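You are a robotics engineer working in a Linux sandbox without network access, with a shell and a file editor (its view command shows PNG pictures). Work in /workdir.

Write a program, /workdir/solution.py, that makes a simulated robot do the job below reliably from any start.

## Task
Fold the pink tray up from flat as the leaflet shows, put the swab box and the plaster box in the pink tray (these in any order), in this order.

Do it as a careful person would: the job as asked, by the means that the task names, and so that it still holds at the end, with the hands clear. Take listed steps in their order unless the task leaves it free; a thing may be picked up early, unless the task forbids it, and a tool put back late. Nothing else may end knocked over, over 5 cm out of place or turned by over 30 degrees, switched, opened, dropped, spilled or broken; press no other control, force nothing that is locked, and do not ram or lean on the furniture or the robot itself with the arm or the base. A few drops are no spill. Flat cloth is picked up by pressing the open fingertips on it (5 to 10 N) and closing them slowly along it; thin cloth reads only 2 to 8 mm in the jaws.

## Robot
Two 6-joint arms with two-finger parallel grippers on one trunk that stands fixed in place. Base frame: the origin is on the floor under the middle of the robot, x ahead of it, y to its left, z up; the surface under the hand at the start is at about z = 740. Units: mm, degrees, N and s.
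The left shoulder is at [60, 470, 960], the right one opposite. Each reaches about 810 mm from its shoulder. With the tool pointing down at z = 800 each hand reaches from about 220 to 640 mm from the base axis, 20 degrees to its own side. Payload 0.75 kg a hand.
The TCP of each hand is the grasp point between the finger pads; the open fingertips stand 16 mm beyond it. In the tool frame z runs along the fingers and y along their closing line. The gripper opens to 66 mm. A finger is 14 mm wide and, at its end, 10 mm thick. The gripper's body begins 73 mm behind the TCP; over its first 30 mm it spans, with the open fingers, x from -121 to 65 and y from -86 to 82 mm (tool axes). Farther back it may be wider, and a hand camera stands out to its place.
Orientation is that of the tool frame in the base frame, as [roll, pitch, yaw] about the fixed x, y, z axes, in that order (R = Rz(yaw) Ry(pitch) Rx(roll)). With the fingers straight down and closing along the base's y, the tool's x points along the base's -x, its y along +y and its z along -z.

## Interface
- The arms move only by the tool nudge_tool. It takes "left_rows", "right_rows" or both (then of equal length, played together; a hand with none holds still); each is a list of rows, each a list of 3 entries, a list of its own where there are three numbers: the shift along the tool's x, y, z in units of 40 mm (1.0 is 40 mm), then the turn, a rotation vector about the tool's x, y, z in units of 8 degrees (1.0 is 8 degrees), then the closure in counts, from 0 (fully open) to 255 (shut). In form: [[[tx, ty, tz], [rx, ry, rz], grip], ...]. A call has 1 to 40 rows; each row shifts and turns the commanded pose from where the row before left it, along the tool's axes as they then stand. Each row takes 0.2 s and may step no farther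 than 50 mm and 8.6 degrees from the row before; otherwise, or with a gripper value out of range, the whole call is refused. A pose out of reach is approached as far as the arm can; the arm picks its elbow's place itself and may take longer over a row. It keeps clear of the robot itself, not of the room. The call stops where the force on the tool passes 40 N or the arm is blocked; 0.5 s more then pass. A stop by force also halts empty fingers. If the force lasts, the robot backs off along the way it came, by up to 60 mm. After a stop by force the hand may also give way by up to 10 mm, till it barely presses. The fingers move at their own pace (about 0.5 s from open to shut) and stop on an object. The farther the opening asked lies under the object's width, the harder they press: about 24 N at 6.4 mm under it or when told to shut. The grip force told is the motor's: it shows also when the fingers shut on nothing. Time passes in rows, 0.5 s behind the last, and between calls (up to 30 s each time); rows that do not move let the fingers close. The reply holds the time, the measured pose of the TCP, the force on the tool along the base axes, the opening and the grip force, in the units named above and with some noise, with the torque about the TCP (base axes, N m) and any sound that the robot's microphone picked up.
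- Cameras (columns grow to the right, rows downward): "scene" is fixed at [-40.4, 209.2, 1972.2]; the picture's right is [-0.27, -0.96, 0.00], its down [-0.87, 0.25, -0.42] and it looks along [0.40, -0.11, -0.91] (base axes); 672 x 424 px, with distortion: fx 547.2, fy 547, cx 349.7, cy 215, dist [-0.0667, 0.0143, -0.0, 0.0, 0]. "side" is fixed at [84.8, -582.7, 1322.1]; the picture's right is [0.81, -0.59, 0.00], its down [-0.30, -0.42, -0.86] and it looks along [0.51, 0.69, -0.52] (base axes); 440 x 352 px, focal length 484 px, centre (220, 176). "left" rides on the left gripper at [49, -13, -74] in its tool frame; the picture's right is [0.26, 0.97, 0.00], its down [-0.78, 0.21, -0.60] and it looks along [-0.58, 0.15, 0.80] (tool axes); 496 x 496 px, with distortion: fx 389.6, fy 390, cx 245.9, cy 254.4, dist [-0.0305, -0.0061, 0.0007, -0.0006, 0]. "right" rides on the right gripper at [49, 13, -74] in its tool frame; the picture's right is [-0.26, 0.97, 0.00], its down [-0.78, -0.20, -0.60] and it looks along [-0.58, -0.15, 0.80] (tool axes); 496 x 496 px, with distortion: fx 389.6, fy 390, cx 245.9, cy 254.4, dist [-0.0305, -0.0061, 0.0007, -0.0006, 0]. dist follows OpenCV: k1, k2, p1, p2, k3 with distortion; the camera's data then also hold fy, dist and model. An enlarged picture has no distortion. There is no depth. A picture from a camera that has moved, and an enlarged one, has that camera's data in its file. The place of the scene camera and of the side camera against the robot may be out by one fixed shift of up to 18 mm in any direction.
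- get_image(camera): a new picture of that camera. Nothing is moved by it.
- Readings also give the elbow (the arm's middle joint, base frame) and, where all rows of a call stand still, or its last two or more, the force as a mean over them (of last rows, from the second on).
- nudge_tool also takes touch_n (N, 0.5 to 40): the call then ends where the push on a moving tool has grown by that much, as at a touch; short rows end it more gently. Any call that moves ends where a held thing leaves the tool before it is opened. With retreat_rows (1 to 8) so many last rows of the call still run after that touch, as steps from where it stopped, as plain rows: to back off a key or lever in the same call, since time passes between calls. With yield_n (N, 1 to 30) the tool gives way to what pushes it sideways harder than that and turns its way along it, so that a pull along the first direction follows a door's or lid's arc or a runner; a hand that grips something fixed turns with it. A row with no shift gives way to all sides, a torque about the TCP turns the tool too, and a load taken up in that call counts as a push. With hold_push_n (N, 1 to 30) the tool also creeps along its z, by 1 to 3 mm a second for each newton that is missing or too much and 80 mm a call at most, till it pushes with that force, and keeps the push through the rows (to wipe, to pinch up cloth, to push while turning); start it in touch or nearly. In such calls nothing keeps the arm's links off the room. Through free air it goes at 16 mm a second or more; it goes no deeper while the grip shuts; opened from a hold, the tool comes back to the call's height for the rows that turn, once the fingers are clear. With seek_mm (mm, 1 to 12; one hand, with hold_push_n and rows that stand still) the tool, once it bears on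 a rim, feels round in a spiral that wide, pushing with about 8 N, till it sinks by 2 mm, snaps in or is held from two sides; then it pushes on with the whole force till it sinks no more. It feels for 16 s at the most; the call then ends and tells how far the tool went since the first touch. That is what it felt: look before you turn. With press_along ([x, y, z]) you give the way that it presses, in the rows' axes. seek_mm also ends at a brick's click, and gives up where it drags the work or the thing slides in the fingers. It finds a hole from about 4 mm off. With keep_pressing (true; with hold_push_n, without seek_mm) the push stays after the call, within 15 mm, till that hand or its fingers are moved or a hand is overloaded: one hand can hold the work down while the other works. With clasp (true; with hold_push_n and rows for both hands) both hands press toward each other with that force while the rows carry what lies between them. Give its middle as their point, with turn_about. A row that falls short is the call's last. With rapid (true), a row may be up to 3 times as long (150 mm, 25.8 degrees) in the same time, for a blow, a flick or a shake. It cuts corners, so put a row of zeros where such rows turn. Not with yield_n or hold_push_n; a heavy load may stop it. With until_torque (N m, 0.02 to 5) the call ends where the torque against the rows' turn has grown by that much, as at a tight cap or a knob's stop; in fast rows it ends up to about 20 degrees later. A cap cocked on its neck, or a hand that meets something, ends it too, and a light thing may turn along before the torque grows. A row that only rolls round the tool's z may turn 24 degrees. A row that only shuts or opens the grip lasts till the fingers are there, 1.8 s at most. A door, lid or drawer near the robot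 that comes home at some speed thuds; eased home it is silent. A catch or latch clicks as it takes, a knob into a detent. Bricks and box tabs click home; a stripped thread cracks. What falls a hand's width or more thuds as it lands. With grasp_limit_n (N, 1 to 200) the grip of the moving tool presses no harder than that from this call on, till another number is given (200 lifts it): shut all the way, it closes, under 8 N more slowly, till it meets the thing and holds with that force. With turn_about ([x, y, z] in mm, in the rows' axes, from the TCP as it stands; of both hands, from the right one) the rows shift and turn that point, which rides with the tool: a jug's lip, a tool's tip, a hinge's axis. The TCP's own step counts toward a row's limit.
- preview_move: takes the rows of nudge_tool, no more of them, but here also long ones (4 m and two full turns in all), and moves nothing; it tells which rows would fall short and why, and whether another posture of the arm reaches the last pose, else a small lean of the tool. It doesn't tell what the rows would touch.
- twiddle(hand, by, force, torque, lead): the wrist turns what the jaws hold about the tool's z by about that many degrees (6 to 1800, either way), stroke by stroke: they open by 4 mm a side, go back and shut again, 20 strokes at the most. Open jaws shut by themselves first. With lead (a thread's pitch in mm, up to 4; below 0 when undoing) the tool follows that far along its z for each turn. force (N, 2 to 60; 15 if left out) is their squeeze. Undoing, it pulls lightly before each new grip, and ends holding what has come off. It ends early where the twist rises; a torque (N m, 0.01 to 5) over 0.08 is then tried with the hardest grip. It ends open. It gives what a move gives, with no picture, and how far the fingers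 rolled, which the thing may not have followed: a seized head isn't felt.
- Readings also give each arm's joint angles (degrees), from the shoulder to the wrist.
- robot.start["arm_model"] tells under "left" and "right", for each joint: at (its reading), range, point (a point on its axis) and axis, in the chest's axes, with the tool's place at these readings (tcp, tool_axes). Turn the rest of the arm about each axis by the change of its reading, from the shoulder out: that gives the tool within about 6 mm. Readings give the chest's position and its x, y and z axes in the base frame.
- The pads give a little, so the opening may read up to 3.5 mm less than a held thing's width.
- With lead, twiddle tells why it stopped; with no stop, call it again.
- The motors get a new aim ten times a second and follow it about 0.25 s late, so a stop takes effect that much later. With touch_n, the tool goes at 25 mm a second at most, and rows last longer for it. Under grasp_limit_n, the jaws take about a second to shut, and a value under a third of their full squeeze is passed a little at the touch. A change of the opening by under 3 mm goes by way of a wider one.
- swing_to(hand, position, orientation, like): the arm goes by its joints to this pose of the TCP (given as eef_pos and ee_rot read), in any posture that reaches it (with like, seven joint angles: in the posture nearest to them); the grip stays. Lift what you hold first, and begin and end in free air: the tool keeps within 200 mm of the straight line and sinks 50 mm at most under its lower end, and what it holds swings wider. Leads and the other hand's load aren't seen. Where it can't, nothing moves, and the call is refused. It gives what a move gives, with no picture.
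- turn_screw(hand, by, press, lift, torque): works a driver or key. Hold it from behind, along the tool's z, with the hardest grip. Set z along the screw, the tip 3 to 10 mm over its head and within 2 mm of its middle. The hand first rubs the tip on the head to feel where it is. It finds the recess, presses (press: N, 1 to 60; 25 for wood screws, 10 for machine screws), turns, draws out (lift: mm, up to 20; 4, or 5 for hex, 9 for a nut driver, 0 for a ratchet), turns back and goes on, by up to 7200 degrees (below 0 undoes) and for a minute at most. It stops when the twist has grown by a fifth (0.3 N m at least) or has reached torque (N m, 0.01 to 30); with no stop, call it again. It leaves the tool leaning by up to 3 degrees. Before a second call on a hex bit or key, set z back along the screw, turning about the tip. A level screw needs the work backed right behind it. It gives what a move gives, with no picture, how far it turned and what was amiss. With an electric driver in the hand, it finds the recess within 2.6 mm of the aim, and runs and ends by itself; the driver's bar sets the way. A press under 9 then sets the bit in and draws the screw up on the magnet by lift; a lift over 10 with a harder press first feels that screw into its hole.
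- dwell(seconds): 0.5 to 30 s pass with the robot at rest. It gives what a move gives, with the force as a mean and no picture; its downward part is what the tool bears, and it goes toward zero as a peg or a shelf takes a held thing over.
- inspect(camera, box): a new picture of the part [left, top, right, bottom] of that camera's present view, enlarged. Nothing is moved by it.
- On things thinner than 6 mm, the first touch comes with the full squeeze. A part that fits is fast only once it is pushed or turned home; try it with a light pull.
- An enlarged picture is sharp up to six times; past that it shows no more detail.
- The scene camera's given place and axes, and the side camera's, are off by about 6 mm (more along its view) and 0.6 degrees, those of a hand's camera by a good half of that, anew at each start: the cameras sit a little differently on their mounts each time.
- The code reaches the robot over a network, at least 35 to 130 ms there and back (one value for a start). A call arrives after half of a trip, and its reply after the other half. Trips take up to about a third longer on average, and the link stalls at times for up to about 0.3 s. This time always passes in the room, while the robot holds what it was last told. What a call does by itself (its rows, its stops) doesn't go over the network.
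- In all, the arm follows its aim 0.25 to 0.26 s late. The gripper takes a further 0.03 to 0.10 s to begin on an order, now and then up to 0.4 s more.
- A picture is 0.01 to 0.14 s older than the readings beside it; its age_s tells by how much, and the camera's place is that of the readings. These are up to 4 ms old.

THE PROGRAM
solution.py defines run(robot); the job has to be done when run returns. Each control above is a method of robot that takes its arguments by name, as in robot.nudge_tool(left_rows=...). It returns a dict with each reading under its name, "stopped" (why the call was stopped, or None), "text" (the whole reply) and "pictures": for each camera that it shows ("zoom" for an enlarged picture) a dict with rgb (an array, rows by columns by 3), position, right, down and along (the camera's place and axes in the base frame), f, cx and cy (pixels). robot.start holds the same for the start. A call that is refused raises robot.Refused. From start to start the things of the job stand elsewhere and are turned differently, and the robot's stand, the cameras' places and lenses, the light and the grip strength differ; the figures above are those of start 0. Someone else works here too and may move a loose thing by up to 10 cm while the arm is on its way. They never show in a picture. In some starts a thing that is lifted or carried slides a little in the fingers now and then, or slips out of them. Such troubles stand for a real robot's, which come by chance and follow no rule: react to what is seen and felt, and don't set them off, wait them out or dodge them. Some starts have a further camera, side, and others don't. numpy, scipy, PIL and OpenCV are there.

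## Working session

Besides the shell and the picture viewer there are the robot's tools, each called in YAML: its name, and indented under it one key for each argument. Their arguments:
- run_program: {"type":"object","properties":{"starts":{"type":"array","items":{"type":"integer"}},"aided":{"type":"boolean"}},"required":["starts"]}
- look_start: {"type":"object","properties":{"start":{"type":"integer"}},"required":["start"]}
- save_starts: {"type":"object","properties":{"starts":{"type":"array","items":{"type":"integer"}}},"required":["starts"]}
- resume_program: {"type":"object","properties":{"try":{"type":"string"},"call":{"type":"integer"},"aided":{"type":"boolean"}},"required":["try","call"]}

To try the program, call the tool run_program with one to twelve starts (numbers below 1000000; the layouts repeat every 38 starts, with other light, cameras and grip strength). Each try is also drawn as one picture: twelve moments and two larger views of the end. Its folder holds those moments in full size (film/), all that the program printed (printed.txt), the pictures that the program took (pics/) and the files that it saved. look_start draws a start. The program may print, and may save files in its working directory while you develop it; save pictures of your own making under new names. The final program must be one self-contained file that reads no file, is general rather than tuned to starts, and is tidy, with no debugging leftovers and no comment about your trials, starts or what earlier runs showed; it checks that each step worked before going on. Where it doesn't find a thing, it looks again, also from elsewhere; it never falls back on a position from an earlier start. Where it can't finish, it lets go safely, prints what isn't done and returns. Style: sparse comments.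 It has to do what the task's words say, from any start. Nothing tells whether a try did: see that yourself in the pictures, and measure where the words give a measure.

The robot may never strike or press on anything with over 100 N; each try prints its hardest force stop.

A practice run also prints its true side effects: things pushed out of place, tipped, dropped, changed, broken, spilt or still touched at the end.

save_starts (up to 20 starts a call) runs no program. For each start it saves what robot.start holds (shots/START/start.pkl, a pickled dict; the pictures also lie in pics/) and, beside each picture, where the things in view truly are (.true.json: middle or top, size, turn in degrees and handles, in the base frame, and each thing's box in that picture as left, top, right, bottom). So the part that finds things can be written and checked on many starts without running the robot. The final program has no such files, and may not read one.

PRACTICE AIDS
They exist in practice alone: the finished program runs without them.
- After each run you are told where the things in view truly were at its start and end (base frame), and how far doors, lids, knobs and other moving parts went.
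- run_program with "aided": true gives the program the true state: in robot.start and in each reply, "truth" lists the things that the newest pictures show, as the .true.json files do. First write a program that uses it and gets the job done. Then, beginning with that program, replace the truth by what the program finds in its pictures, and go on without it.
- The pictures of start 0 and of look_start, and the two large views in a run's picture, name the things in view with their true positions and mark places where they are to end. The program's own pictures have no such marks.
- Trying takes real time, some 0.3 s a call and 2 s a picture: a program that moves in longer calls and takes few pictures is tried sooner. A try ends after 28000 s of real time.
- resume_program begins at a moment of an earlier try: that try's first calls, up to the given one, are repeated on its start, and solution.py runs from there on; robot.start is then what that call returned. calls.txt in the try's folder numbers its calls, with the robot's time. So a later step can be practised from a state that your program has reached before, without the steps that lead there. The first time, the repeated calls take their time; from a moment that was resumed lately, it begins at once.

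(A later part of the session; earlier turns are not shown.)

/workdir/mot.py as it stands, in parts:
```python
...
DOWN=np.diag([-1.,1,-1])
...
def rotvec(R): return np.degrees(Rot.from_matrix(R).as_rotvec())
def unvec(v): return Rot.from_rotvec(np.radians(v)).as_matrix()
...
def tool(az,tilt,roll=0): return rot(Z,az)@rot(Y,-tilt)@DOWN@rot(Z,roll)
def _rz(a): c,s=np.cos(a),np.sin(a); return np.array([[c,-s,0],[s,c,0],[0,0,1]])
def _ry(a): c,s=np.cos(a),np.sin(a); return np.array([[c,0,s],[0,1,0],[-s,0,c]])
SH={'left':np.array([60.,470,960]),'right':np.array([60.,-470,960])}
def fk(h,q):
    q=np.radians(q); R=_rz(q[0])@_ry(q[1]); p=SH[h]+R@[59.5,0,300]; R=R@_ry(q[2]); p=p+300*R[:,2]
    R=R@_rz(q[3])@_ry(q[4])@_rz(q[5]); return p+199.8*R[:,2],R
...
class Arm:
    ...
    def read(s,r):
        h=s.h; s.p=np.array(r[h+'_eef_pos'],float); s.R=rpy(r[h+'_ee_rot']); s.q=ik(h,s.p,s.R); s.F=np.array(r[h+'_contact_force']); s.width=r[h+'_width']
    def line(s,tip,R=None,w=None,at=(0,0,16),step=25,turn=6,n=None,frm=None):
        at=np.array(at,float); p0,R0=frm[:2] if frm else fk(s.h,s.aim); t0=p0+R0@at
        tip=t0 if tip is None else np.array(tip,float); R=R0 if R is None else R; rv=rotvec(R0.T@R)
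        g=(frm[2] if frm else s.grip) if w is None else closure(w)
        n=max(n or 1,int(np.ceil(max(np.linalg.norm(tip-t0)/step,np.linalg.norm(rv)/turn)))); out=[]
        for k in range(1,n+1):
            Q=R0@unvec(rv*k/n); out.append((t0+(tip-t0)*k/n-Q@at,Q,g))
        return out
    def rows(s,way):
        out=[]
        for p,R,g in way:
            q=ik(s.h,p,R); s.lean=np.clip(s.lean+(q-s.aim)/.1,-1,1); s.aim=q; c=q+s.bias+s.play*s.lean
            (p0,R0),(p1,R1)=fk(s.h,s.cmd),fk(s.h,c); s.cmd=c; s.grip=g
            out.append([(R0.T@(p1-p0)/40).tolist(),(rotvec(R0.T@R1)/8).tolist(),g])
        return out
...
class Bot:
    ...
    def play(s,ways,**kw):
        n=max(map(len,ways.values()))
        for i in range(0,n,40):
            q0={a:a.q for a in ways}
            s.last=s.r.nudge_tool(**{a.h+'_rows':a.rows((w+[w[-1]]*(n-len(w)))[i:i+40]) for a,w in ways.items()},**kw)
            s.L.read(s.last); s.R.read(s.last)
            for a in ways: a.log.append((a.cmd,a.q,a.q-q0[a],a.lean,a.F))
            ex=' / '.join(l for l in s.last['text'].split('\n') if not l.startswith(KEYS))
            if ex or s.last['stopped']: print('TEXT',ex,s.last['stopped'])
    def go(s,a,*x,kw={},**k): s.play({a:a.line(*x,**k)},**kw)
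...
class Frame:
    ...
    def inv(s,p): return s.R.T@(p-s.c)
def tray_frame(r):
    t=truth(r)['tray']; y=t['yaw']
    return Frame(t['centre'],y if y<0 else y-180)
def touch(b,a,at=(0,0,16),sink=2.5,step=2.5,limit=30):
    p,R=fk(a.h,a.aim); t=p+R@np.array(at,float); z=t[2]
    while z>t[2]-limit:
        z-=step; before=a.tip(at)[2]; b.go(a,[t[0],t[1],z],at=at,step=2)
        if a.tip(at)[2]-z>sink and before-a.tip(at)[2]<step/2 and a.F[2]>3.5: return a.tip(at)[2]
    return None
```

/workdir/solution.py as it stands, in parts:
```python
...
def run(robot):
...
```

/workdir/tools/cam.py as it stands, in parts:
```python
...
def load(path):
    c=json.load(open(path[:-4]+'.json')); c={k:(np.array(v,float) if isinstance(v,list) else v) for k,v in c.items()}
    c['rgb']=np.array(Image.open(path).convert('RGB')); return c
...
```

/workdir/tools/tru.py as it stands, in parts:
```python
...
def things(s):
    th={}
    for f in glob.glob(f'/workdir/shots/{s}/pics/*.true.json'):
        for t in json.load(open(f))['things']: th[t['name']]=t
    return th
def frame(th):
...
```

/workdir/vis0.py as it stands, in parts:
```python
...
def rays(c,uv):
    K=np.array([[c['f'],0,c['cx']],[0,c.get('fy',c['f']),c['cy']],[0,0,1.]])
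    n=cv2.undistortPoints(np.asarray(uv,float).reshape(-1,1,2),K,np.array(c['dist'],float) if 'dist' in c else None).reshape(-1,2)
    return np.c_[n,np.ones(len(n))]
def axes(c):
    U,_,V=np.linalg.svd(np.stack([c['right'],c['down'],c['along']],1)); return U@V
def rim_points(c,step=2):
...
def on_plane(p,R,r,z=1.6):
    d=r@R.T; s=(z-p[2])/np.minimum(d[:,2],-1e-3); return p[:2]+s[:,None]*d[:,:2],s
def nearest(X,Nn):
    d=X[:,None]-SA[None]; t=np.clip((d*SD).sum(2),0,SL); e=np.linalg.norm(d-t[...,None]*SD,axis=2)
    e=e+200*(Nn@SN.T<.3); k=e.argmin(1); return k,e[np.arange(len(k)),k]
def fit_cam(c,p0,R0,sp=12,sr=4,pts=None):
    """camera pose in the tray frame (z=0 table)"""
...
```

```bash
cd /workdir; cat vis0.py; cat solution.py; cat tools/cam.py tools/tru.py tools/mont.py; ls runs runs/013_start9
```

```text
import numpy as np, cv2
from scipy.spatial.transform import Rotation as Rot
from scipy import ndimage as ndi
Q=np.array([(0,108.2),(89.0,108.2),(89.0,106.6),(121,104.6),(145.9,91),(145.9,67.3),(142,63.5),(138.7,63.5),(138.7,59),(188.8,55.7),(188.8,44.5),(190.8,42.5),(190.8,22.5),(188.8,20.5),(188.8,0)])
SLOT=np.array([(84.8,19.7),(88.5,19.7),(88.5,45.4),(84.8,45.4),(84.8,19.7)])[::-1]
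def _segs():
    A=[];B=[]
    for su in(1,-1):
        for sv in(1,-1):
            for P in(Q,SLOT):
                P=(P*[su,sv])[::su*sv]; A+=list(P[:-1]); B+=list(P[1:])
    return np.array(A),np.array(B)
SA,SB=_segs(); SL=np.linalg.norm(SB-SA,axis=1); SD=(SB-SA)/SL[:,None]; SN=np.stack([-SD[:,1],SD[:,0]],1)
def chroma(rgb,s=0.8):
    im=cv2.GaussianBlur(rgb.astype(np.float32),(0,0),s)+4
    return np.log(im[...,0]/im[...,1]),np.log(im[...,2]/im[...,1]),im
def classes(rgb):
    a,b,im=chroma(rgb)
    lit=im[...,0]>38
    p=(a>.17)&(a<.55)&(b>-.15)&(b<.25)&lit
    pa,pb=(np.median(a[p]),np.median(b[p])) if p.sum()>200 else (.3,0)
    pink=(a>pa-.13)&(a<pa+.3)&(b>pb-.19)&lit
    wood=(b<pb-.24)&(a>0.05)&(a<.5)&(im[...,0]>25)
    return pink,wood,im
def rays(c,uv):
    K=np.array([[c['f'],0,c['cx']],[0,c.get('fy',c['f']),c['cy']],[0,0,1.]])
    n=cv2.undistortPoints(np.asarray(uv,float).reshape(-1,1,2),K,np.array(c['dist'],float) if 'dist' in c else None).reshape(-1,2)
    return np.c_[n,np.ones(len(n))]
def axes(c):
    U,_,V=np.linalg.svd(np.stack([c['right'],c['down'],c['along']],1)); return U@V
def rim_points(c,step=2):
    pink,wood,im=classes(c['rgb'])
    pink=ndi.binary_opening(pink,iterations=2)
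    cs,_=cv2.findContours(pink.astype(np.uint8),cv2.RETR_LIST,cv2.CHAIN_APPROX_NONE)
    cs=[k[::step,0] for k in cs if len(k)>25]
    if not cs: return np.zeros((0,2)),np.zeros((0,2))
    P=np.concatenate(cs)
    g=cv2.GaussianBlur(pink.astype(np.float32),(0,0),2); gy,gx=np.gradient(g)
    N=-np.stack([gx[P[:,1],P[:,0]],gy[P[:,1],P[:,0]]],1); N/=np.linalg.norm(N,axis=1,keepdims=True)+1e-9
    t=np.arange(-6,6.01,.5); S=P[:,None]+t[None,:,None]*N[:,None]; co=[S[...,1],S[...,0]]
    H,W=pink.shape
    ok=(ndi.map_coordinates(wood.astype(np.float32),co,order=0)[:,16:].mean(1)>.45)&(P.min(1)>6)&(P[:,0]<W-7)&(P[:,1]<H-7)
    B=ndi.map_coordinates(im[...,2],co,order=1); d=np.maximum(B[:,:-1]-B[:,1:],0)
    k=np.argmax(d[:,3:-5],1)+3; w=d*(np.abs(np.arange(d.shape[1])[None]-k[:,None])<=3); w=w*w
    off=(w*(t[:-1]+.25)).sum(1)/(w.sum(1)+1e-9)
    return (P+off[:,None]*N)[ok],N[ok]
def on_plane(p,R,r,z=1.6):
    d=r@R.T; s=(z-p[2])/np.minimum(d[:,2],-1e-3); return p[:2]+s[:,None]*d[:,:2],s
def nearest(X,Nn):
    d=X[:,None]-SA[None]; t=np.clip((d*SD).sum(2),0,SL); e=np.linalg.norm(d-t[...,None]*SD,axis=2)
    e=e+200*(Nn@SN.T<.3); k=e.argmin(1); return k,e[np.arange(len(k)),k]
def fit_cam(c,p0,R0,sp=12,sr=4,pts=None):
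    """camera pose in the tray frame (z=0 table)"""
    P,N=pts or rim_points(c); r=rays(c,P); r2=rays(c,P+N)
    p,R=p0.copy(),R0.copy(); x=np.zeros(6); W=np.r_[[1/sp]*3,[1/np.radians(sr)]*3]
    def pose(x): return p0+x[:3],Rot.from_rotvec(x[3:]).as_matrix()@R0
    for sc in(40,30,20,14,10,7,5,3,2,1.5,1,.8,.8,.8):
        X,_=on_plane(*pose(x),r); X2,_=on_plane(*pose(x),r2); D=X2-X
        k,e=nearest(X,D/np.linalg.norm(D,axis=1,keepdims=True)); px=np.maximum((D*SN[k]).sum(1),.3*np.linalg.norm(D,axis=1))
        res=lambda x:((on_plane(*pose(x),r)[0]-SA[k])*SN[k]).sum(1)/px
        f=res(x); J=np.stack([(res(x+1e-5*np.eye(6)[i])-f)/1e-5 for i in range(6)],1)
        w=1/(1+(e/px/sc)**2)**2/(sc*sc*8)
        Hs=J.T@(J*w[:,None])+np.diag(W*W); x=x-np.linalg.solve(Hs,J.T@(w*f)+W*W*x)
    inl=e/px<1.5
    return *pose(x),dict(n=len(P),inl=int(inl.sum()),rms=float(np.sqrt(np.mean(f[inl]**2))) if inl.any() else 9,cov=np.linalg.inv(Hs),P=P,ok=inl,X=X)
import sys,os,pickle; sys.path.insert(0,'/workdir')
from mot import *
def run(robot):
    sys.stdout=open('log.txt','w',buffering=1)
    b=Bot(robot); L,R=b.L,b.R; F=tray_frame(robot.start); rng=np.random.default_rng(2); rec=[]
    park={L:[300,430,980],R:[300,-430,980]}
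    b.play({a:a.line(park[a],DOWN,66) for a in park})
    sc=b.zoom('scene',F(0,0,0),170); tr=b.seen['truth']
    for a,s in((L,1),(R,-1)):
        V=[]
        while len(V)<22:
            roll=rng.uniform(-10,170); Rt=tool(-s*rng.uniform(50,120),rng.uniform(0,35))@rot(Z,-s*roll)
            al=Rt@np.array([-.35,s*.1,.93]); tgt=F(rng.uniform(-130,130),rng.uniform(-70,70),0)
            cam=tgt-al*rng.uniform(190,380); p=cam-Rt@[49,-13*s,-74]
            pts=p+np.array([[0,33,16],[0,-33,16],[0,86,-73],[0,-86,-73],[-121,0,-90],[65,0,-73]])@Rt.T
            if pts[:,2].min()<800 or pts[2:,2].min()<885 or pts[:,0].max()>560 or pts[:,0].min()<190: continue
            try: q=ik(a.h,p,Rt)
            except ValueError: continue
            if q[2]<35 or abs(q[5])>155 or q[4]<18 or abs(q[3])>100 or q[1]>62: continue
            V.append((q[5],p,Rt))
        for _,p,Rt in sorted(V,key=lambda v:v[0]):
            p0,R0=fk(a.h,a.aim); q0=a.aim; q1=ik(a.h,p,Rt); n=int(max(abs(q1-q0).max()/4,np.linalg.norm(p-p0)/20,2))
            b.play({a:[(*fk(a.h,q0+(q1-q0)*k/n),0) for k in range(1,n+1)]+[(p,Rt,0)]*2})
            r=robot.get_image(camera=a.h); rec.append((a.h,a.q,a.lean,r['pictures'][a.h],a.width))
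        b.go(a,fk(a.h,a.aim)[0]+[0,0,60],at=(0,0,0)); b.go(a,park[a],DOWN)
    pickle.dump((rec,sc,tr,L.log,R.log),open('rec.pkl','wb'))
import numpy as np, json, cv2, pickle, glob
from PIL import Image
np.set_printoptions(precision=1, suppress=True, linewidth=160)
def load(path):
    c=json.load(open(path[:-4]+'.json')); c={k:(np.array(v,float) if isinstance(v,list) else v) for k,v in c.items()}
    c['rgb']=np.array(Image.open(path).convert('RGB')); return c
def proj(c,P):
    d=np.asarray(P,float)-c['position']; z=d@c['along']; x=d@c['right']/z; y=d@c['down']/z
    if 'dist' in c:
        k1,k2,p1,p2,k3=c['dist']; r=x*x+y*y; g=1+k1*r+k2*r*r+k3*r**3
        x,y=x*g+2*p1*x*y+p2*(r+2*x*x), y*g+p1*(r+2*y*y)+2*p2*x*y
    return np.stack([c['cx']+c['f']*x,c['cy']+c.get('fy',c['f'])*y],-1)
def ortho(c,x0,x1,y0,y1,z,res):
    X,Y=np.meshgrid(np.arange(x1,x0,-res),np.arange(y1,y0,-res),indexing='ij')
    uv=proj(c,np.stack([X,Y,np.full_like(X,z,dtype=float)],-1)).astype(np.float32)
    return cv2.remap(c['rgb'],uv[...,0],uv[...,1],cv2.INTER_CUBIC)
import json,glob,numpy as np
def things(s):
    th={}
    for f in glob.glob(f'/workdir/shots/{s}/pics/*.true.json'):
        for t in json.load(open(f))['things']: th[t['name']]=t
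    return th
def frame(th):
    t=th['pink tray']; c=np.array(t['centre'][:2]); y=t['yaw']; y=y if y<0 else y-180
    a=np.radians(y); u=np.array([np.cos(a),np.sin(a)]); num=den=0
    for n,p in th.items():
        if n.startswith('pink tray') and 'wall' in n and ('left' in n or 'right' in n):
            for k in('centre','pivot'):
                d=np.array(p[k][:2])-c; l=d@u; num+=l*(u[0]*d[1]-u[1]*d[0]); den+=l*l
    return c,y+(np.degrees(num/den) if den else 0)
import sys,glob
from PIL import Image,ImageDraw
# mont.py out cols scale files...
out,cols,sc=sys.argv[1],int(sys.argv[2]),float(sys.argv[3])
fs=sys.argv[4:]
ims=[Image.open(f).convert('RGB') for f in fs]
ims=[i.resize((int(i.width*sc),int(i.height*sc)),Image.LANCZOS) for i in ims]
W=max(i.width for i in ims);H=max(i.height for i in ims)
M=Image.new('RGB',(W*cols,H*((len(ims)+cols-1)//cols)))
for k,(f,i) in enumerate(zip(fs,ims)):
    ImageDraw.Draw(i).text((3,3),f.split('/')[-1],fill=(255,255,0))
    M.paste(i,((k%cols)*W,(k//cols)*H))
M.save(out)
runs:
003_start0
004_start0
005_start16
006_start26
007_start35
008_start35
008_start5
009_start35
010_start26
011_start26
012_start26
013_start13
013_start24
013_start9

runs/013_start9:
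calls.txt
film
film.png
log.txt
pics
printed.txt
rec.pkl
solution.py
```

View /workdir/start0/pics/000_scene.png

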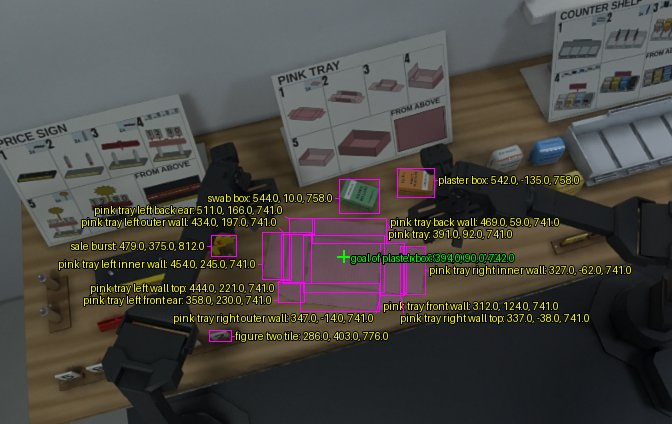

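```bash
cd /workdir; python -c "
import pickle,json
rec,sc,tr,LL,RL=pickle.load(open('runs/013_start9/rec.pkl','rb'))
for t in tr:
    if 'tray' in t['name'] or 'box' in t['name']: print(json.dumps(t)[:520])
print({k:v for k,v in sc.items() if k!='rgb'}, sc['rgb'].shape)
print({k:v for k,v in rec[0][3].items() if k!='rgb'})
" | cut -c1-520 | head -24; python tools/mont.py view/a.png 8 0.4 $(ls runs/013_start9/pics/*left*.png | head -16) $(ls runs/013_start9/pics/*right*.png | head -16)
```

```text
{"name": "pink tray", "centre": [388.0, -63.0, 741.0], "size": [181.0, 122.0, 2.0], "yaw": -84.0, "tilt": 0, "foot_top_z": [740.0, 742.0]}
{"name": "swab box", "centre": [555.0, 19.0, 758.0], "size": [54.0, 86.0, 36.0], "yaw": -125.0, "tilt": 0, "foot_top_z": [740.0, 776.0]}
{"name": "pink tray inside", "top": [392.0, -63.0, 742.0], "size": [142.0, 96.0], "yaw": -84.0}
{"name": "plaster box", "centre": [556.0, -103.0, 758.0], "size": [54.0, 86.0, 36.0], "yaw": -127.0, "tilt": 0, "foot_top_z": [740.0, 776.0]}
{"name": "pink tray right inner wall", "centre": [405.0, -228.0, 741.0], "handles": [[407.0, -243.0, 741.0]], "moves": "turns", "axis": [-0.99, -0.11, 0.0], "pivot": [403.0, -205.0, 741.0], "now": 0.0, "shut_open": [90.0, 0.0]}
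{"name": "pink tray right front ear", "centre": [317.0, -187.0, 741.0], "handles": [[324.0, -208.0, 741.0]], "moves": "turns", "axis": [-0.99, -0.11, 0.0], "pivot": [313.0, -160.0, 741.0], "now": 0.0, "shut_open": [90.0, 0.0]}
{'position': array([ 134.6, -106.1, 1648.9]), 'right': array([ 0.0317, -0.9995,  0.    ]), 'down': array([-0.9481, -0.0301, -0.3167]), 'along': array([ 0.3165,  0.0101, -0.9485]), 'f': 1159.0, 'cx': 381.8, 'cy': 154.4, 'age_s': 0.052} (422, 672, 3)
{'position': array([406.3, -21.7, 946.9]), 'right': array([-0.9504, -0.3091, -0.0344]), 'down': array([-0.308 ,  0.9199,  0.2429]), 'along': array([-0.0435,  0.2414, -0.9694]), 'f': 389.6, 'cx': 245.9, 'cy': 254.4, 'fy': 390.0, 'dist': array([-0.0305, -0.0061,  0.0007, -0.0006,  0.    ]), 'model': 'radial', 'age_s': 0.055}
```

View /workdir/view/a.png

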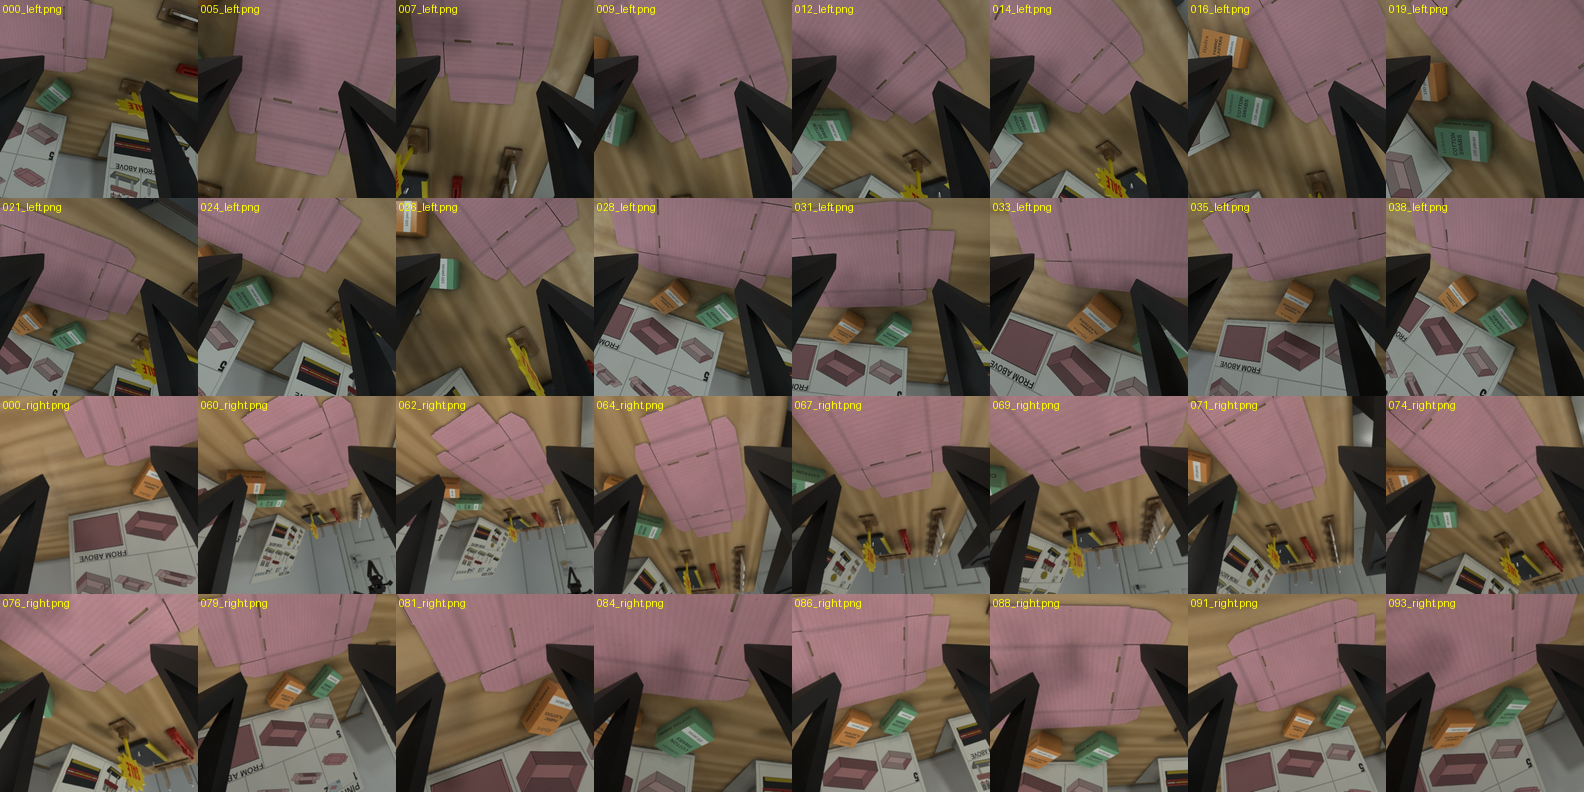

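```bash
cd /workdir; cat > tools/cal1.py <<'E'
import sys,pickle; sys.path[:0]=['/workdir','/workdir/tools']
from mot import *; from vis0 import *; from tru import *
from scipy.optimize import least_squares
np.set_printoptions(precision=2,suppress=True,linewidth=190)
def data(run):
    rec,sc,tr,LL,RL=pickle.load(open(f'runs/{run}/rec.pkl','rb'))
    s=int(run.split('start')[1]); c,yaw=frame(things(s)); F=Frame(c,yaw); out=[]
    for h,q,lean,pic,w in rec:
        p0=F.inv(pic['position']); R0=F.R.T@axes(pic); pts=rim_points(pic)
        if len(pts[0])<30: continue
        p,R,inf=fit_cam(pic,p0,R0,pts=pts)
        tp,tR=fk(h,q); m=tR.T@(pic['position']-tp); mR=tR.T@axes(pic)
        out.append(dict(h=h,q=q,lean=lean,pic=pic,p=F(*p),R=F.R@R,inf=inf,m=m,mR=mR,pts=pts))
    return F,out
if __name__=='__main__':
    for run in('013_start9','013_start24'):
        F,D=data(run); pickle.dump((F,D),open(f'view/{run}.pkl','wb'))
        for d in D:
            tp,tR=fk(d['h'],d['q']); Rt=d['R']@d['mR'].T; pt=d['p']-Rt@d['m']
            print(d['h'][0],d['q'].round(0),d['inf']['inl'],d['inf']['n'],'%.2f'%d['inf']['rms'],'tip',(pt+Rt@[0,0,16]-tp-tR@[0,0,16]).round(1),'rot',rotvec(tR.T@Rt).round(1),'sd',np.sqrt(np.diag(d['inf']['cov'])[:3]).round(1))
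E
python tools/cal1.py | head -48
```

```text
l [ -52.   38.   74.   -8.   46. -141.] 313 437 0.19 tip [-5.7 -3.8  4.1] rot [ 0.5  2.1 -0. ] sd [1.1 1.9 0.4]
l [ -53.   31.   75.   -6.   65. -136.] 320 434 0.24 tip [-5.3 -3.7  3.5] rot [0.2 2.4 0.1] sd [1.9 4.3 0.5]
l [-51.  32.  81. -18.  48. -96.] 365 459 0.19 tip [-4.5 -2.5  3.6] rot [1.8 1.1 0.1] sd [1.1 2.3 0.5]
l [-60.  41.  59.   1.  75. -94.] 263 312 0.29 tip [-6.4 -3.2  2.5] rot [1.7 1.3 0.3] sd [1.7 2.8 1.8]
l [-57.  40.  50.  -5.  87. -91.] 244 279 0.29 tip [-6.4 -2.5  2.7] rot [1.8 1.3 0.6] sd [2.4 4.1 2. ]
l [-45.  34.  65. -21.  62. -88.] 224 244 0.18 tip [-3.4 -1.5  4.2] rot [1.7 1.  0.1] sd [3.9 5.6 0.8]
l [-49.  50.  47. -15.  67. -80.] 202 234 0.15 tip [-5.  -1.8  3.7] rot [2.1 0.7 0.4] sd [2.9 4.8 1.5]
l [-67.  32.  56.  -2.  89. -77.] 371 378 0.21 tip [-7.  -3.4  3.9] rot [2.  0.9 0.6] sd [2.1 1.6 1.8]
l [-53.  33.  60.  -1.  83. -71.] 239 290 0.30 tip [-4.7 -2.7  1.7] rot [1.9 0.6 0.4] sd [3.9 5.4 2. ]
l [-33.  32.  69. -29.  75. -69.] 268 313 0.22 tip [-1.8 -0.2  2.4] rot [2.  0.7 0.5] sd [4.3 4.3 1.6]
l [-60.  41.  46.  -1.  81. -57.] 246 306 0.35 tip [-4.9 -8.4  1.3] rot [ 1.4 -0.3  0.2] sd [4.5 2.8 2.8]
l [-60.  32.  63.  -2.  84. -47.] 444 490 0.29 tip [-5.6 -2.6  2.2] rot [ 2.1 -0.5  0.6] sd [1.3 2.4 1.9]
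l [-52.  53.  44. -15.  67. -31.] 202 247 0.33 tip [-3.4 -2.8  3.7] rot [ 1.6 -1.   0.2] sd [5.  3.9 4.2]
l [-52.  48.  38. -10.  85. -23.] 268 324 0.28 tip [-3.2 -2.9  3.4] rot [ 1.6 -1.3  0.5] sd [3.9 3.6 2.6]
l [-44.  23.  89. -29.  50. -20.] 248 325 0.31 tip [-0.6 -0.1  3.6] rot [ 1.5 -1.3  0. ] sd [2.8 2.  3.7]
l [-59.  11. 102.   4.  42. -16.] 300 336 0.33 tip [-3.4 -2.6  4.7] rot [ 1.2 -1.5 -0.2] sd [1.8 1.4 1.5]
l [-47.  -4. 126. -21.  32.   2.] 336 369 0.46 tip [-0.2 -0.1  4.3] rot [ 0.7 -1.6 -0.2] sd [0.6 0.8 1.6]
l [-58.  42.  51.  -7.  68.   3.] 250 275 0.38 tip [-3.3 -3.8  4.3] rot [ 0.8 -1.9  0.2] sd [3.2 3.7 1.2]
l [-56.   6. 108.  -6.  45.  10.] 303 333 0.33 tip [-2.1 -2.4  4.2] rot [ 0.5 -2.  -0.1] sd [1.2 1.3 1.6]
l [-58.  53.  46. -14.  72.  13.] 239 294 0.47 tip [-1.9 -4.4  3.8] rot [ 0.6 -1.9  0.4] sd [1.9 1.7 2.7]
l [-54.  19.  82.  -9.  64.  23.] 296 339 0.27 tip [-1.5 -2.9  4. ] rot [ 0.3 -2.2  0.2] sd [2.5 2.2 1.4]
l [-46.  15. 114. -39.  31.  28.] 285 378 0.34 tip [1.6 0.5 2.5] rot [-0.1 -1.8 -0.2] sd [0.5 0.8 1.1]
r [ 11.  -1. 124.  37.  53. -95.] 315 348 0.25 tip [1.9 4.9 0.6] rot [ 0.2 -0.2  0.5] sd [0.4 1.1 0.9]
r [ 15. -17. 138.  32.  47. -84.] 362 372 0.32 tip [2.6 4.6 1.7] rot [ 0.2 -0.2  0.5] sd [0.5 0.8 1.3]
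r [ 34.   6.  99.   3.  74. -62.] 474 497 0.22 tip [ 0.6  5.  -1.3] rot [ 0.4 -0.5  0.6] sd [0.7 1.6 0.8]
r [ 44.  24.  90.  16.  56. -59.] 288 306 0.31 tip [-0.7  8.5  0.8] rot [ 0.3 -0.4  0.6] sd [1.9 1.9 0.7]
r [ 47.  33.  87.  22.  44. -55.] 222 282 0.45 tip [0.9 5.8 0.6] rot [-0.2 -1.3  0.1] sd [0.9 2.5 0.6]
r [ 47.   4.  99.   6.  70. -43.] 314 353 0.24 tip [1.3 5.8 0.5] rot [ 0.2 -0.8  0.6] sd [1.8 1.9 1.3]
r [ 50.  20.  82.   3.  78. -23.] 288 327 0.27 tip [ 1.4  7.3 -0.4] rot [ 0.1 -0.6  0.7] sd [2.9 2.6 1.2]
r [ 53.  38.  72.   4.  60. -19.] 238 354 0.32 tip [0.7 8.5 0. ] rot [ 0.2 -0.7  0.7] sd [2.  2.9 0.7]
r [ 36.  -3. 115.  22.  51.   5.] 303 339 0.25 tip [ 4.6  1.7 -0.2] rot [-0.4 -0.7  0.4] sd [2.  2.  2.4]
r [ 30.  21. 102.  20.  51.  13.] 221 309 0.20 tip [ 4.1  2.2 -2. ] rot [-0.1 -0.9  0.4] sd [1.8 3.5 2.1]
r [53. 46. 57.  1. 75. 21.] 195 265 0.42 tip [ 4.7 -2.8  2.6] rot [-2.3 -0.4 -0.4] sd [2.2 4.9 3.2]
r [50. 12. 96. 16. 60. 24.] 240 272 0.33 tip [ 3.4  5.  -0.4] rot [-0.2 -0.7  0.6] sd [2.8 2.5 2.3]
r [62. 28. 88. -1. 58. 39.] 440 491 0.20 tip [ 3.1  5.5 -0.1] rot [-0.4 -0.6  0.7] sd [1.2 0.8 1.6]
r [49.  5. 93. 12. 77. 40.] 448 458 0.26 tip [4.9 2.3 0.4] rot [-0.3 -0.4  0.7] sd [2.1 1.5 1.1]
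r [ 56.  20. 107.  -2.  26.  47.] 240 324 0.43 tip [ 5.1 -2.   2.4] rot [-1.8  0.1  0.1] sd [1.3 3.  1.3]
r [42. 29. 87. 33. 59. 49.] 297 376 0.21 tip [ 2.4  1.3 -2.8] rot [-0.4 -0.5  0.4] sd [1.9 1.6 0.5]
r [37. 40. 64. 36. 73. 78.] 399 456 0.17 tip [ 0.3 -0.2 -3.4] rot [-0.5 -0.3  0.5] sd [1.4 1.  0.3]
r [48. 23. 96. 14. 35. 82.] 272 319 0.33 tip [3.4 1.5 1. ] rot [-0.1  0.1  0.8] sd [5.  3.5 1.7]
r [48. 22. 92.  6. 58. 82.] 279 337 0.23 tip [ 3.  -0.7 -1.3] rot [-0.6 -0.3  0.6] sd [1.6 2.2 0.8]
r [ 65.  38.  64.  -1.  69. 105.] 391 458 0.32 tip [2.8 0.7 0.6] rot [-0.2  0.2  0.8] sd [0.5 0.8 0.7]
r [ 58.  29.  65.   4.  78. 114.] 394 435 0.33 tip [ 1.7 -1.5 -0.2] rot [-0.4  0.1  0.8] sd [1.8 2.3 0.9]
r [ 43.   6. 104.  14.  44. 119.] 379 410 0.21 tip [ 0.7 -1.9 -1.8] rot [-0.4  0.2  0.6] sd [1.9 3.8 0.8]
l [ -47.   31.   87.  -12.   41. -133.] 268 386 0.30 tip [-0.9  2.7  1.9] rot [-0.7  0.2 -1.5] sd [1.1 2.1 0.5]
l [ -42.   26.   83.   -8.   63. -125.] 251 343 0.28 tip [-2.4  1.   2. ] rot [-0.8  0.5 -1. ] sd [2.4 4.5 0.4]
l [-53.  31.  77.   1.  68. -87.] 270 355 0.33 tip [-3.9  3.4  0.8] rot [-0.2  1.  -0.9] sd [1.7 2.4 1. ]
l [-45.  25.  94. -22.  44. -86.] 359 482 0.21 tip [-1.9  3.2  1.9] rot [-0.1  0.7 -1.3] sd [1.  2.2 0.6]Exception ignored on flushing sys.stdout:
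BrokenPipeError: [Errno 32] Broken pipe
```

```bash
cd /workdir; python tools/cal1.py > /dev/null; cat > tools/cal2.py <<'E'
import sys,pickle; sys.path[:0]=['/workdir','/workdir/tools']
from mot import *; from vis0 import *; from tru import *
from mot import _rz,_ry
from scipy.optimize import least_squares
np.set_printoptions(precision=2,suppress=True,linewidth=190)
def chain(h,q):
    q=np.radians(q); O=[];A=[]; R=_rz(q[0]); p=SH[h].copy(); O+=[p,p]; A+=[Z,R[:,1]]
    R=R@_ry(q[1]); p=p+R@[59.5,0,300]; O.append(p); A.append(R[:,1]); R=R@_ry(q[2]); O.append(p); A.append(R[:,2]); p=p+300*R[:,2]
    R=R@_rz(q[3]); O.append(p); A.append(R[:,1]); R=R@_ry(q[4]); O.append(p); A.append(R[:,2]); R=R@_rz(q[5])
    return np.array(O),np.array(A),p+199.8*R[:,2],R
def grav(h,q):
    O,A,p,R=chain(h,q); M=[(.8,(O[1]+O[2])/2,1),(.75,(O[2]+O[4])/2,3),(1.0,O[4]+110*R[:,2],5)]
    return np.array([sum(A[j]@np.cross(c-O[j],[0,0,-9.81*m])/1000 for m,c,k in M if k>=j) for j in range(6)])
def fit(F,D,use):
    names=dict(off=6,mp=3,mr=3,sag=6,bl=6,bp=3,br=2,sc=6,f=1,ln=3)
    sig=dict(off=2,mp=3,mr=.5,sag=[.01,.3,.5,1,1,.01],bl=.3,bp=5,br=.5,sc=.02,f=.01,ln=2)
    idx={};n=0;S=[]
    for k in use: idx[k]=slice(n,n+names[k]); n+=names[k]; S+=list(np.ones(names[k])*sig[k])
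    S=np.array(S); g=lambda x,k:x[idx[k]] if k in idx else np.zeros(names[k])
    for d in D:
        P,N=d['pts']; ok=d['inf']['ok']; d['r']=rays(d['pic'],P[ok]); r2=rays(d['pic'],(P+N)[ok]); po=(F.inv(d['p']),F.R.T@d['R'])
        X_,_=on_plane(*po,d['r']); Dd=on_plane(*po,r2)[0]-X_; d['k'],_=nearest(X_,Dd/np.linalg.norm(Dd,axis=1,keepdims=True))
        d['px']=np.maximum((Dd*SN[d['k']]).sum(1),.3*np.linalg.norm(Dd,axis=1)); d['g']=grav(d['h'],d['q'])
    def cam(x,d):
        tp,tR=fk(d['h'],d['q']+g(x,'off')+g(x,'sag')*d['g']+g(x,'bl')*d['lean']+g(x,'sc')*d['q'])
        B=unvec(np.r_[g(x,'br'),0]); tp=SH[d['h']]+g(x,'bp')+B@(tp-SH[d['h']]); tR=B@tR
        return tp+tR@(d['m']+g(x,'mp')),tR@d['mR']@unvec(g(x,'mr'))
    def res(x,split=False):
        o=[]
        for d in D:
            p,R=cam(x,d); r=d['r']*[1+g(x,'f')[0],1+g(x,'f')[0],1]; o.append(((on_plane(F.inv(p),F.R.T@R,r)[0]-SA[d['k']])*SN[d['k']]).sum(1)/d['px'])
        return o if split else np.r_[np.concatenate(o)/3,x/S]
    r=least_squares(res,np.zeros(n),x_scale=S,loss='soft_l1'); o=res(r.x,True)
    print(use,'rms %.2f'%np.sqrt(np.mean(np.concatenate(o)**2)),'max view %.2f'%max(np.sqrt(np.mean(k**2)) for k in o))
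    return {k:r.x[idx[k]] for k in use}
if __name__=='__main__':
  for run in('013_start9','013_start24'):
    F,D=pickle.load(open(f'view/{run}.pkl','rb'))
    for h in('left','right'):
        E=[d for d in D if d['h']==h and d['inf']['rms']<.4]; print(run,h,len(E))
        for use in(['off','mp','mr'],['off','mp','mr','bp'],['off','mp','mr','bp','sag'],['off','mp','mr','bp','sag','bl'],['off','mp','mr','bp','sag','bl','sc','br','f']):
            p=fit(F,E,use)
            if len(use)>5: print('   ',' '.join(f'{k}={v}' for k,v in p.items()))
E
time python tools/cal2.py
```

```text
013_start9 left 20
['off', 'mp', 'mr'] rms 1.09 max view 2.04
['off', 'mp', 'mr', 'bp'] rms 0.58 max view 1.84
['off', 'mp', 'mr', 'bp', 'sag'] rms 0.55 max view 1.77
['off', 'mp', 'mr', 'bp', 'sag', 'bl'] rms 0.54 max view 1.73
    off=[ 0.09  0.04  0.06 -1.04 -1.43  0.74] mp=[0.27 2.61 0.55] mr=[-0.04 -0.06  0.  ] bp=[-7.23  2.76 -0.52] sag=[-0.   -0.01 -0.12  0.2  -0.01 -0.  ] bl=[ 0.    0.01  0.01  0.01 -0.01 -0.02]
['off', 'mp', 'mr', 'bp', 'sag', 'bl', 'sc', 'br', 'f'] rms 0.47 max view 1.63
    off=[ 0.45 -0.08 -0.88 -0.99 -1.2   0.63] mp=[-0.42  2.64  0.56] mr=[ 0.01 -0.02  0.02] bp=[-6.26  1.32 -1.63] sag=[-0.   -0.08  0.14 -0.16 -0.42  0.  ] bl=[-0.01  0.   -0.    0.    0.    0.05] sc=[ 0.01  0.01  0.   -0.   -0.   -0.  ] br=[-0.03  0.14] f=[0.]
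013_start9 right 19
['off', 'mp', 'mr'] rms 0.62 max view 0.89
['off', 'mp', 'mr', 'bp'] rms 0.53 max view 0.79
['off', 'mp', 'mr', 'bp', 'sag'] rms 0.48 max view 0.67
['off', 'mp', 'mr', 'bp', 'sag', 'bl'] rms 0.46 max view 0.68
    off=[ 0.12  0.79 -0.47 -0.26 -0.13  0.86] mp=[-4.59 -0.1   1.3 ] mr=[-0.17  0.02  0.07] bp=[-4.28 -0.89 -1.  ] sag=[ 0.   -0.05 -0.12 -0.21  0.13  0.  ] bl=[-0.    0.01  0.    0.01  0.03  0.04]
['off', 'mp', 'mr', 'bp', 'sag', 'bl', 'sc', 'br', 'f'] rms 0.35 max view 0.53
    off=[ 0.04 -0.35 -0.68 -0.3  -0.33  0.76] mp=[-4.32 -0.23  4.26] mr=[-0.32  0.02  0.05] bp=[-2.59 -0.48  2.03] sag=[-0.    0.03 -0.04 -0.07  0.14 -0.  ] bl=[ 0.01  0.01 -0.    0.01 -0.    0.03] sc=[ 0. -0.  0.  0.  0.  0.] br=[-0.16  0.67] f=[0.]
013_start24 left 21
['off', 'mp', 'mr'] rms 1.14 max view 2.79
['off', 'mp', 'mr', 'bp'] rms 1.08 max view 3.23
['off', 'mp', 'mr', 'bp', 'sag'] rms 1.06 max view 3.12
['off', 'mp', 'mr', 'bp', 'sag', 'bl'] rms 1.02 max view 2.82
    off=[ 0.47  0.83 -0.48 -1.21  0.19 -0.06] mp=[ 1.54  0.08 -3.63] mr=[-0.09  0.12  0.05] bp=[-1.78  2.41  1.21] sag=[ 0.   -0.02  0.03 -0.3  -0.03 -0.  ] bl=[-0.    0.01  0.04 -0.01  0.05  0.02]
['off', 'mp', 'mr', 'bp', 'sag', 'bl', 'sc', 'br', 'f'] rms 0.90 max view 2.34
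    off=[ 0.78 -0.84 -0.02 -1.17 -0.09 -0.24] mp=[ 0.9   0.67 -0.38] mr=[-0.14  0.11 -0.  ] bp=[0.1  0.17 1.09] sag=[-0.   -0.01  0.01 -0.32  0.33 -0.  ] bl=[-0.03  0.01  0.03 -0.03  0.04  0.06] sc=[ 0.01  0.01  0.    0.    0.   -0.  ] br=[0.62 0.32] f=[0.01]
013_start24 right 18
['off', 'mp', 'mr'] rms 1.00 max view 2.24
['off', 'mp', 'mr', 'bp'] rms 0.97 max view 2.21
['off', 'mp', 'mr', 'bp', 'sag'] rms 0.90 max view 2.09
['off', 'mp', 'mr', 'bp', 'sag', 'bl'] rms 0.82 max view 1.75
    off=[-0.78 -0.05  1.39  2.37 -0.26 -0.59] mp=[ 1.9   1.96 -3.37] mr=[-0.44 -0.08 -0.05] bp=[-2.72 -2.17  1.89] sag=[ 0.   -0.01 -0.41 -0.08  0.66  0.  ] bl=[ 0.02  0.05  0.06  0.01  0.01 -0.01]
['off', 'mp', 'mr', 'bp', 'sag', 'bl', 'sc', 'br', 'f'] rms 0.74 max view 1.59
    off=[-1.09 -0.08 -0.12  2.29 -0.7  -0.76] mp=[ 1.68  2.07 -1.17] mr=[-0.41 -0.1  -0.09] bp=[-1.79 -2.94  6.11] sag=[ 0.    0.03 -0.21  0.34  0.84  0.  ] bl=[0.02 0.05 0.05 0.01 0.03 0.15] sc=[0.01 0.   0.01 0.01 0.   0.  ] br=[0.36 0.23] f=[-0.]
real	0m16.479s
user	0m30.173s
sys	0m0.252s
```

```bash
cd /workdir; cat > tools/stiff.py <<'E'
import sys,pickle; sys.path[:0]=['/workdir','/workdir/tools']
from cal2 import *
def jac(h,q):
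    O,A,p,R=chain(h,q); return np.vstack([np.cross(A,(p-O)/1000).T,A.T])
for run in('013_start9','013_start24'):
    rec,sc,tr,LL,RL=pickle.load(open(f'runs/{run}/rec.pkl','rb'))
    for h,log in(('left',LL),('right',RL)):
        A=[];B=[];E=[]
        for c,q,dq,lean,F in log:
            if q[4]<25: continue
            Ji=np.linalg.inv(jac(h,q).T)[:3]; e=np.radians(q-c); g=grav(h,q)
            A.append(np.hstack([Ji*e,(Ji*g)[:,1:5]])); B.append(F); E.append(np.r_[q-c,lean,g,dq])
        A=np.vstack(A);B=np.concatenate(B); x=np.linalg.lstsq(A,B,rcond=None)[0]
        print(run,h,len(E),'K',x[:6],'g',x[6:],'rms',np.std(A@x-B).round(2),np.std(B).round(2))
        E=np.array(E)
        for j in range(6):
            M=np.c_[np.ones(len(E)),E[:,6+j],E[:,12+j]]; y=np.linalg.lstsq(M,E[:,j],rcond=None)[0]; print('   j',j,'const,lean,grav',y,'rms %.2f'%np.std(M@y-E[:,j]))
E
python tools/stiff.py; cat runs/012_start26/solution.py | head -60
```

```text
013_start9 left 25 K [ -2.8   36.23  47.05 -18.28  -4.37   3.07] g [-0.05 -0.02  1.12 -0.85] rms 1.37 3.3
   j 0 const,lean,grav [ 0.04 -0.09  0.  ] rms 0.16
   j 1 const,lean,grav [-1.46 -1.26  0.23] rms 0.13
   j 2 const,lean,grav [ 4.38 -0.49 -1.06] rms 0.22
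   j 3 const,lean,grav [-0.03 -0.21 -0.  ] rms 0.35
   j 4 const,lean,grav [-0.01 -0.21  0.3 ] rms 0.22
   j 5 const,lean,grav [ 0.12 -0.27 -0.  ] rms 0.29
013_start9 right 25 K [  2.56  48.56  52.91 -31.09 -12.84   4.65] g [-0.02  0.02 -0.36  0.76] rms 0.83 2.79
   j 0 const,lean,grav [-0.12 -0.12  0.  ] rms 0.14
   j 1 const,lean,grav [-0.66 -1.    0.13] rms 0.15
   j 2 const,lean,grav [-0.76 -0.47  0.2 ] rms 0.17
   j 3 const,lean,grav [-0.07 -0.24 -0.82] rms 0.35
   j 4 const,lean,grav [ 0.14 -0.22  0.18] rms 0.19
   j 5 const,lean,grav [-0.28  0.13 -0.  ] rms 0.25
013_start24 left 25 K [ 26.15  37.24  62.22  14.81 -23.86 -13.2 ] g [-0.01  0.05  0.31  0.76] rms 1.08 2.96
   j 0 const,lean,grav [-0.06 -0.1   0.  ] rms 0.13
   j 1 const,lean,grav [-0.94 -1.22  0.19] rms 0.14
   j 2 const,lean,grav [-0.43 -0.39  0.09] rms 0.17
   j 3 const,lean,grav [ 0.13 -0.13  0.36] rms 0.30
   j 4 const,lean,grav [ 0.14 -0.12  0.17] rms 0.19
   j 5 const,lean,grav [-0.01 -0.25  0.  ] rms 0.28
013_start24 right 25 K [ 21.95  51.66  33.63 -10.36 -13.89  -9.05] g [-0.02  0.07  0.73  0.9 ] rms 1.2 2.86
   j 0 const,lean,grav [ 0.05 -0.15  0.  ] rms 0.12
   j 1 const,lean,grav [-0.95 -1.11  0.18] rms 0.16
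   j 2 const,lean,grav [ 0.74 -0.34 -0.19] rms 0.27
   j 3 const,lean,grav [-0.4  -0.11 -0.44] rms 0.40
   j 4 const,lean,grav [-0.04 -0.19  0.28] rms 0.24
   j 5 const,lean,grav [0.04 0.03 0.  ] rms 0.20
import sys,os,pickle; sys.path.insert(0,'/workdir')
from mot import *
def run(robot):
    sys.stdout=open('log.txt','w',buffering=1)
    b=Bot(robot); L,R=b.L,b.R; F=tray_frame(robot.start)
    Rt=tool(F.yaw+90,0,90); U=55; H=10
    b.play({L:L.line(F(-50,0,60),tool(F.yaw-10,30,-90),0),R:R.line(F(U,-130,60),Rt,0)})
    b.go(L,F(-50,0,14),step=10)
    touch(b,L,sink=11); print(F.inv(L.tip()),L.F)
    F=tray_frame(b.last)
    def mv(v,z,step=3,say=True):
        b.go(R,F(U,v-H,z+z0),step=step); t=F.inv(R.tip())-[0,0,z0]
        if say: print(f'  {v:.0f},{z:.0f}: v={t[1]+H:.1f} z={t[2]:.1f} Fn={-R.F@F.R@Y:.1f} Fz={R.F[2]:.1f}',angles(b.last))
        return t[1]+H
    z0=0; mv(-120,8,10); z0=touch(b,R)-740; print('z0',z0,R.F)
    v=-120
    while v<-85:
        v+=3; e=mv(v,-1,say=v>-108)
        if v-e>8: break
    for ph in(10,20,30,45,60):
        a=np.radians(ph); mv(v+47-47*np.cos(a),47*np.sin(a))
    b.zoom('side',F(40,-70,30),100)
    def rel():
        t=F.inv(R.tip()); mv(t[1]+H-15,t[2]-z0+3,5,False); mv(-115,18,6)
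        for s in(1,4): b.last=robot.dwell(seconds=s); print('   dwell',angles(b.last))
    mv(-68,36); mv(-61,34); rel()
    b.zoom('side',F(40,-70,30),100)
    if truth(b.last)['front wall']['now']<20: return
    mv(-85,18,5,0); mv(-70,30,5,0); mv(-45,30); rel()
    mv(-85,22,5,0); mv(-70,30,5,0); mv(-45,30); mv(-35,20); rel()
    b.zoom('side',F(40,-70,30),100)
    mv(-85,22,5,0); mv(-70,30,5,0); mv(-45,30); mv(-35,20); mv(-32,8);b.zoom('side',F(40,-70,30),100);  b.last=robot.dwell(seconds=3); mv(-35,20); rel()
    b.zoom('side',F(40,-70,30),100)
    b.last=robot.dwell(seconds=30); print('   dwell',angles(b.last))
```

```bash
cd /workdir; python - <<'E'
import re
s=open('mot.py').read()
s=s.replace("""            (p0,R0),(p1,R1)=fk(s.h,s.cmd),fk(s.h,c); s.cmd=c; s.grip=g
""","""            p0,R0=fk(s.h,s.cmd)
            while True:
                p1,R1=fk(s.h,c)
                if np.linalg.norm(p1-p0)<48 and np.linalg.norm(rotvec(R0.T@R1))<8.3: break
                c=s.cmd+.9*(c-s.cmd)
            s.cmd=c; s.grip=g
""")
s=s.replace("s.width=r[h+'_width']","s.width=r[h+'_width']; s.T=np.array(r[h+'_ft_torque'])")
s=s.replace("a.lean,a.F))","a.lean,a.F,a.T))")
open('mot.py','w').write(s)
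E
cat > solution.py <<'E'
import sys,os,pickle; sys.path.insert(0,'/workdir')
from mot import *
def run(robot):
    sys.stdout=open('log.txt','w',buffering=1)
    b=Bot(robot); L,R=b.L,b.R; F=tray_frame(robot.start); rng=np.random.default_rng(2); rec=[]
    park={L:[300,430,980],R:[300,-430,980]}
    b.play({a:a.line(park[a],DOWN,0) for a in park})
    for a,s in((L,1),(R,-1)):
        for az,tilt,roll in((-90,10,0),(-60,28,90),(-110,25,45)):
            Rt=tool(s*az,tilt,s*roll); P=F(-s*60,0,0)
            b.go(a,P+[0,0,80],Rt); b.go(a,P+[0,0,12],step=8); z=touch(b,a,sink=8); n0=len(a.log)
            p0,R0=fk(a.h,a.aim); t0=p0+R0@[0,0,16]
            for k in range(14):
                d=rng.uniform(-1,1,3)*[2,2,4]; Q=Rt@unvec(rng.uniform(-1,1,3)*[2,2,1.5])
                b.play({a:a.line(t0+d,Q,n=2)}); b.play({a:[(*fk(a.h,a.aim),255)]*3})
                rec.append((a.h,a.log[-1]))
            b.go(a,P+[0,0,80],step=8)
        b.go(a,park[a],DOWN)
    pickle.dump((rec,L.log,R.log),open('rec.pkl','wb'))
E
```

```text
(no output)
```

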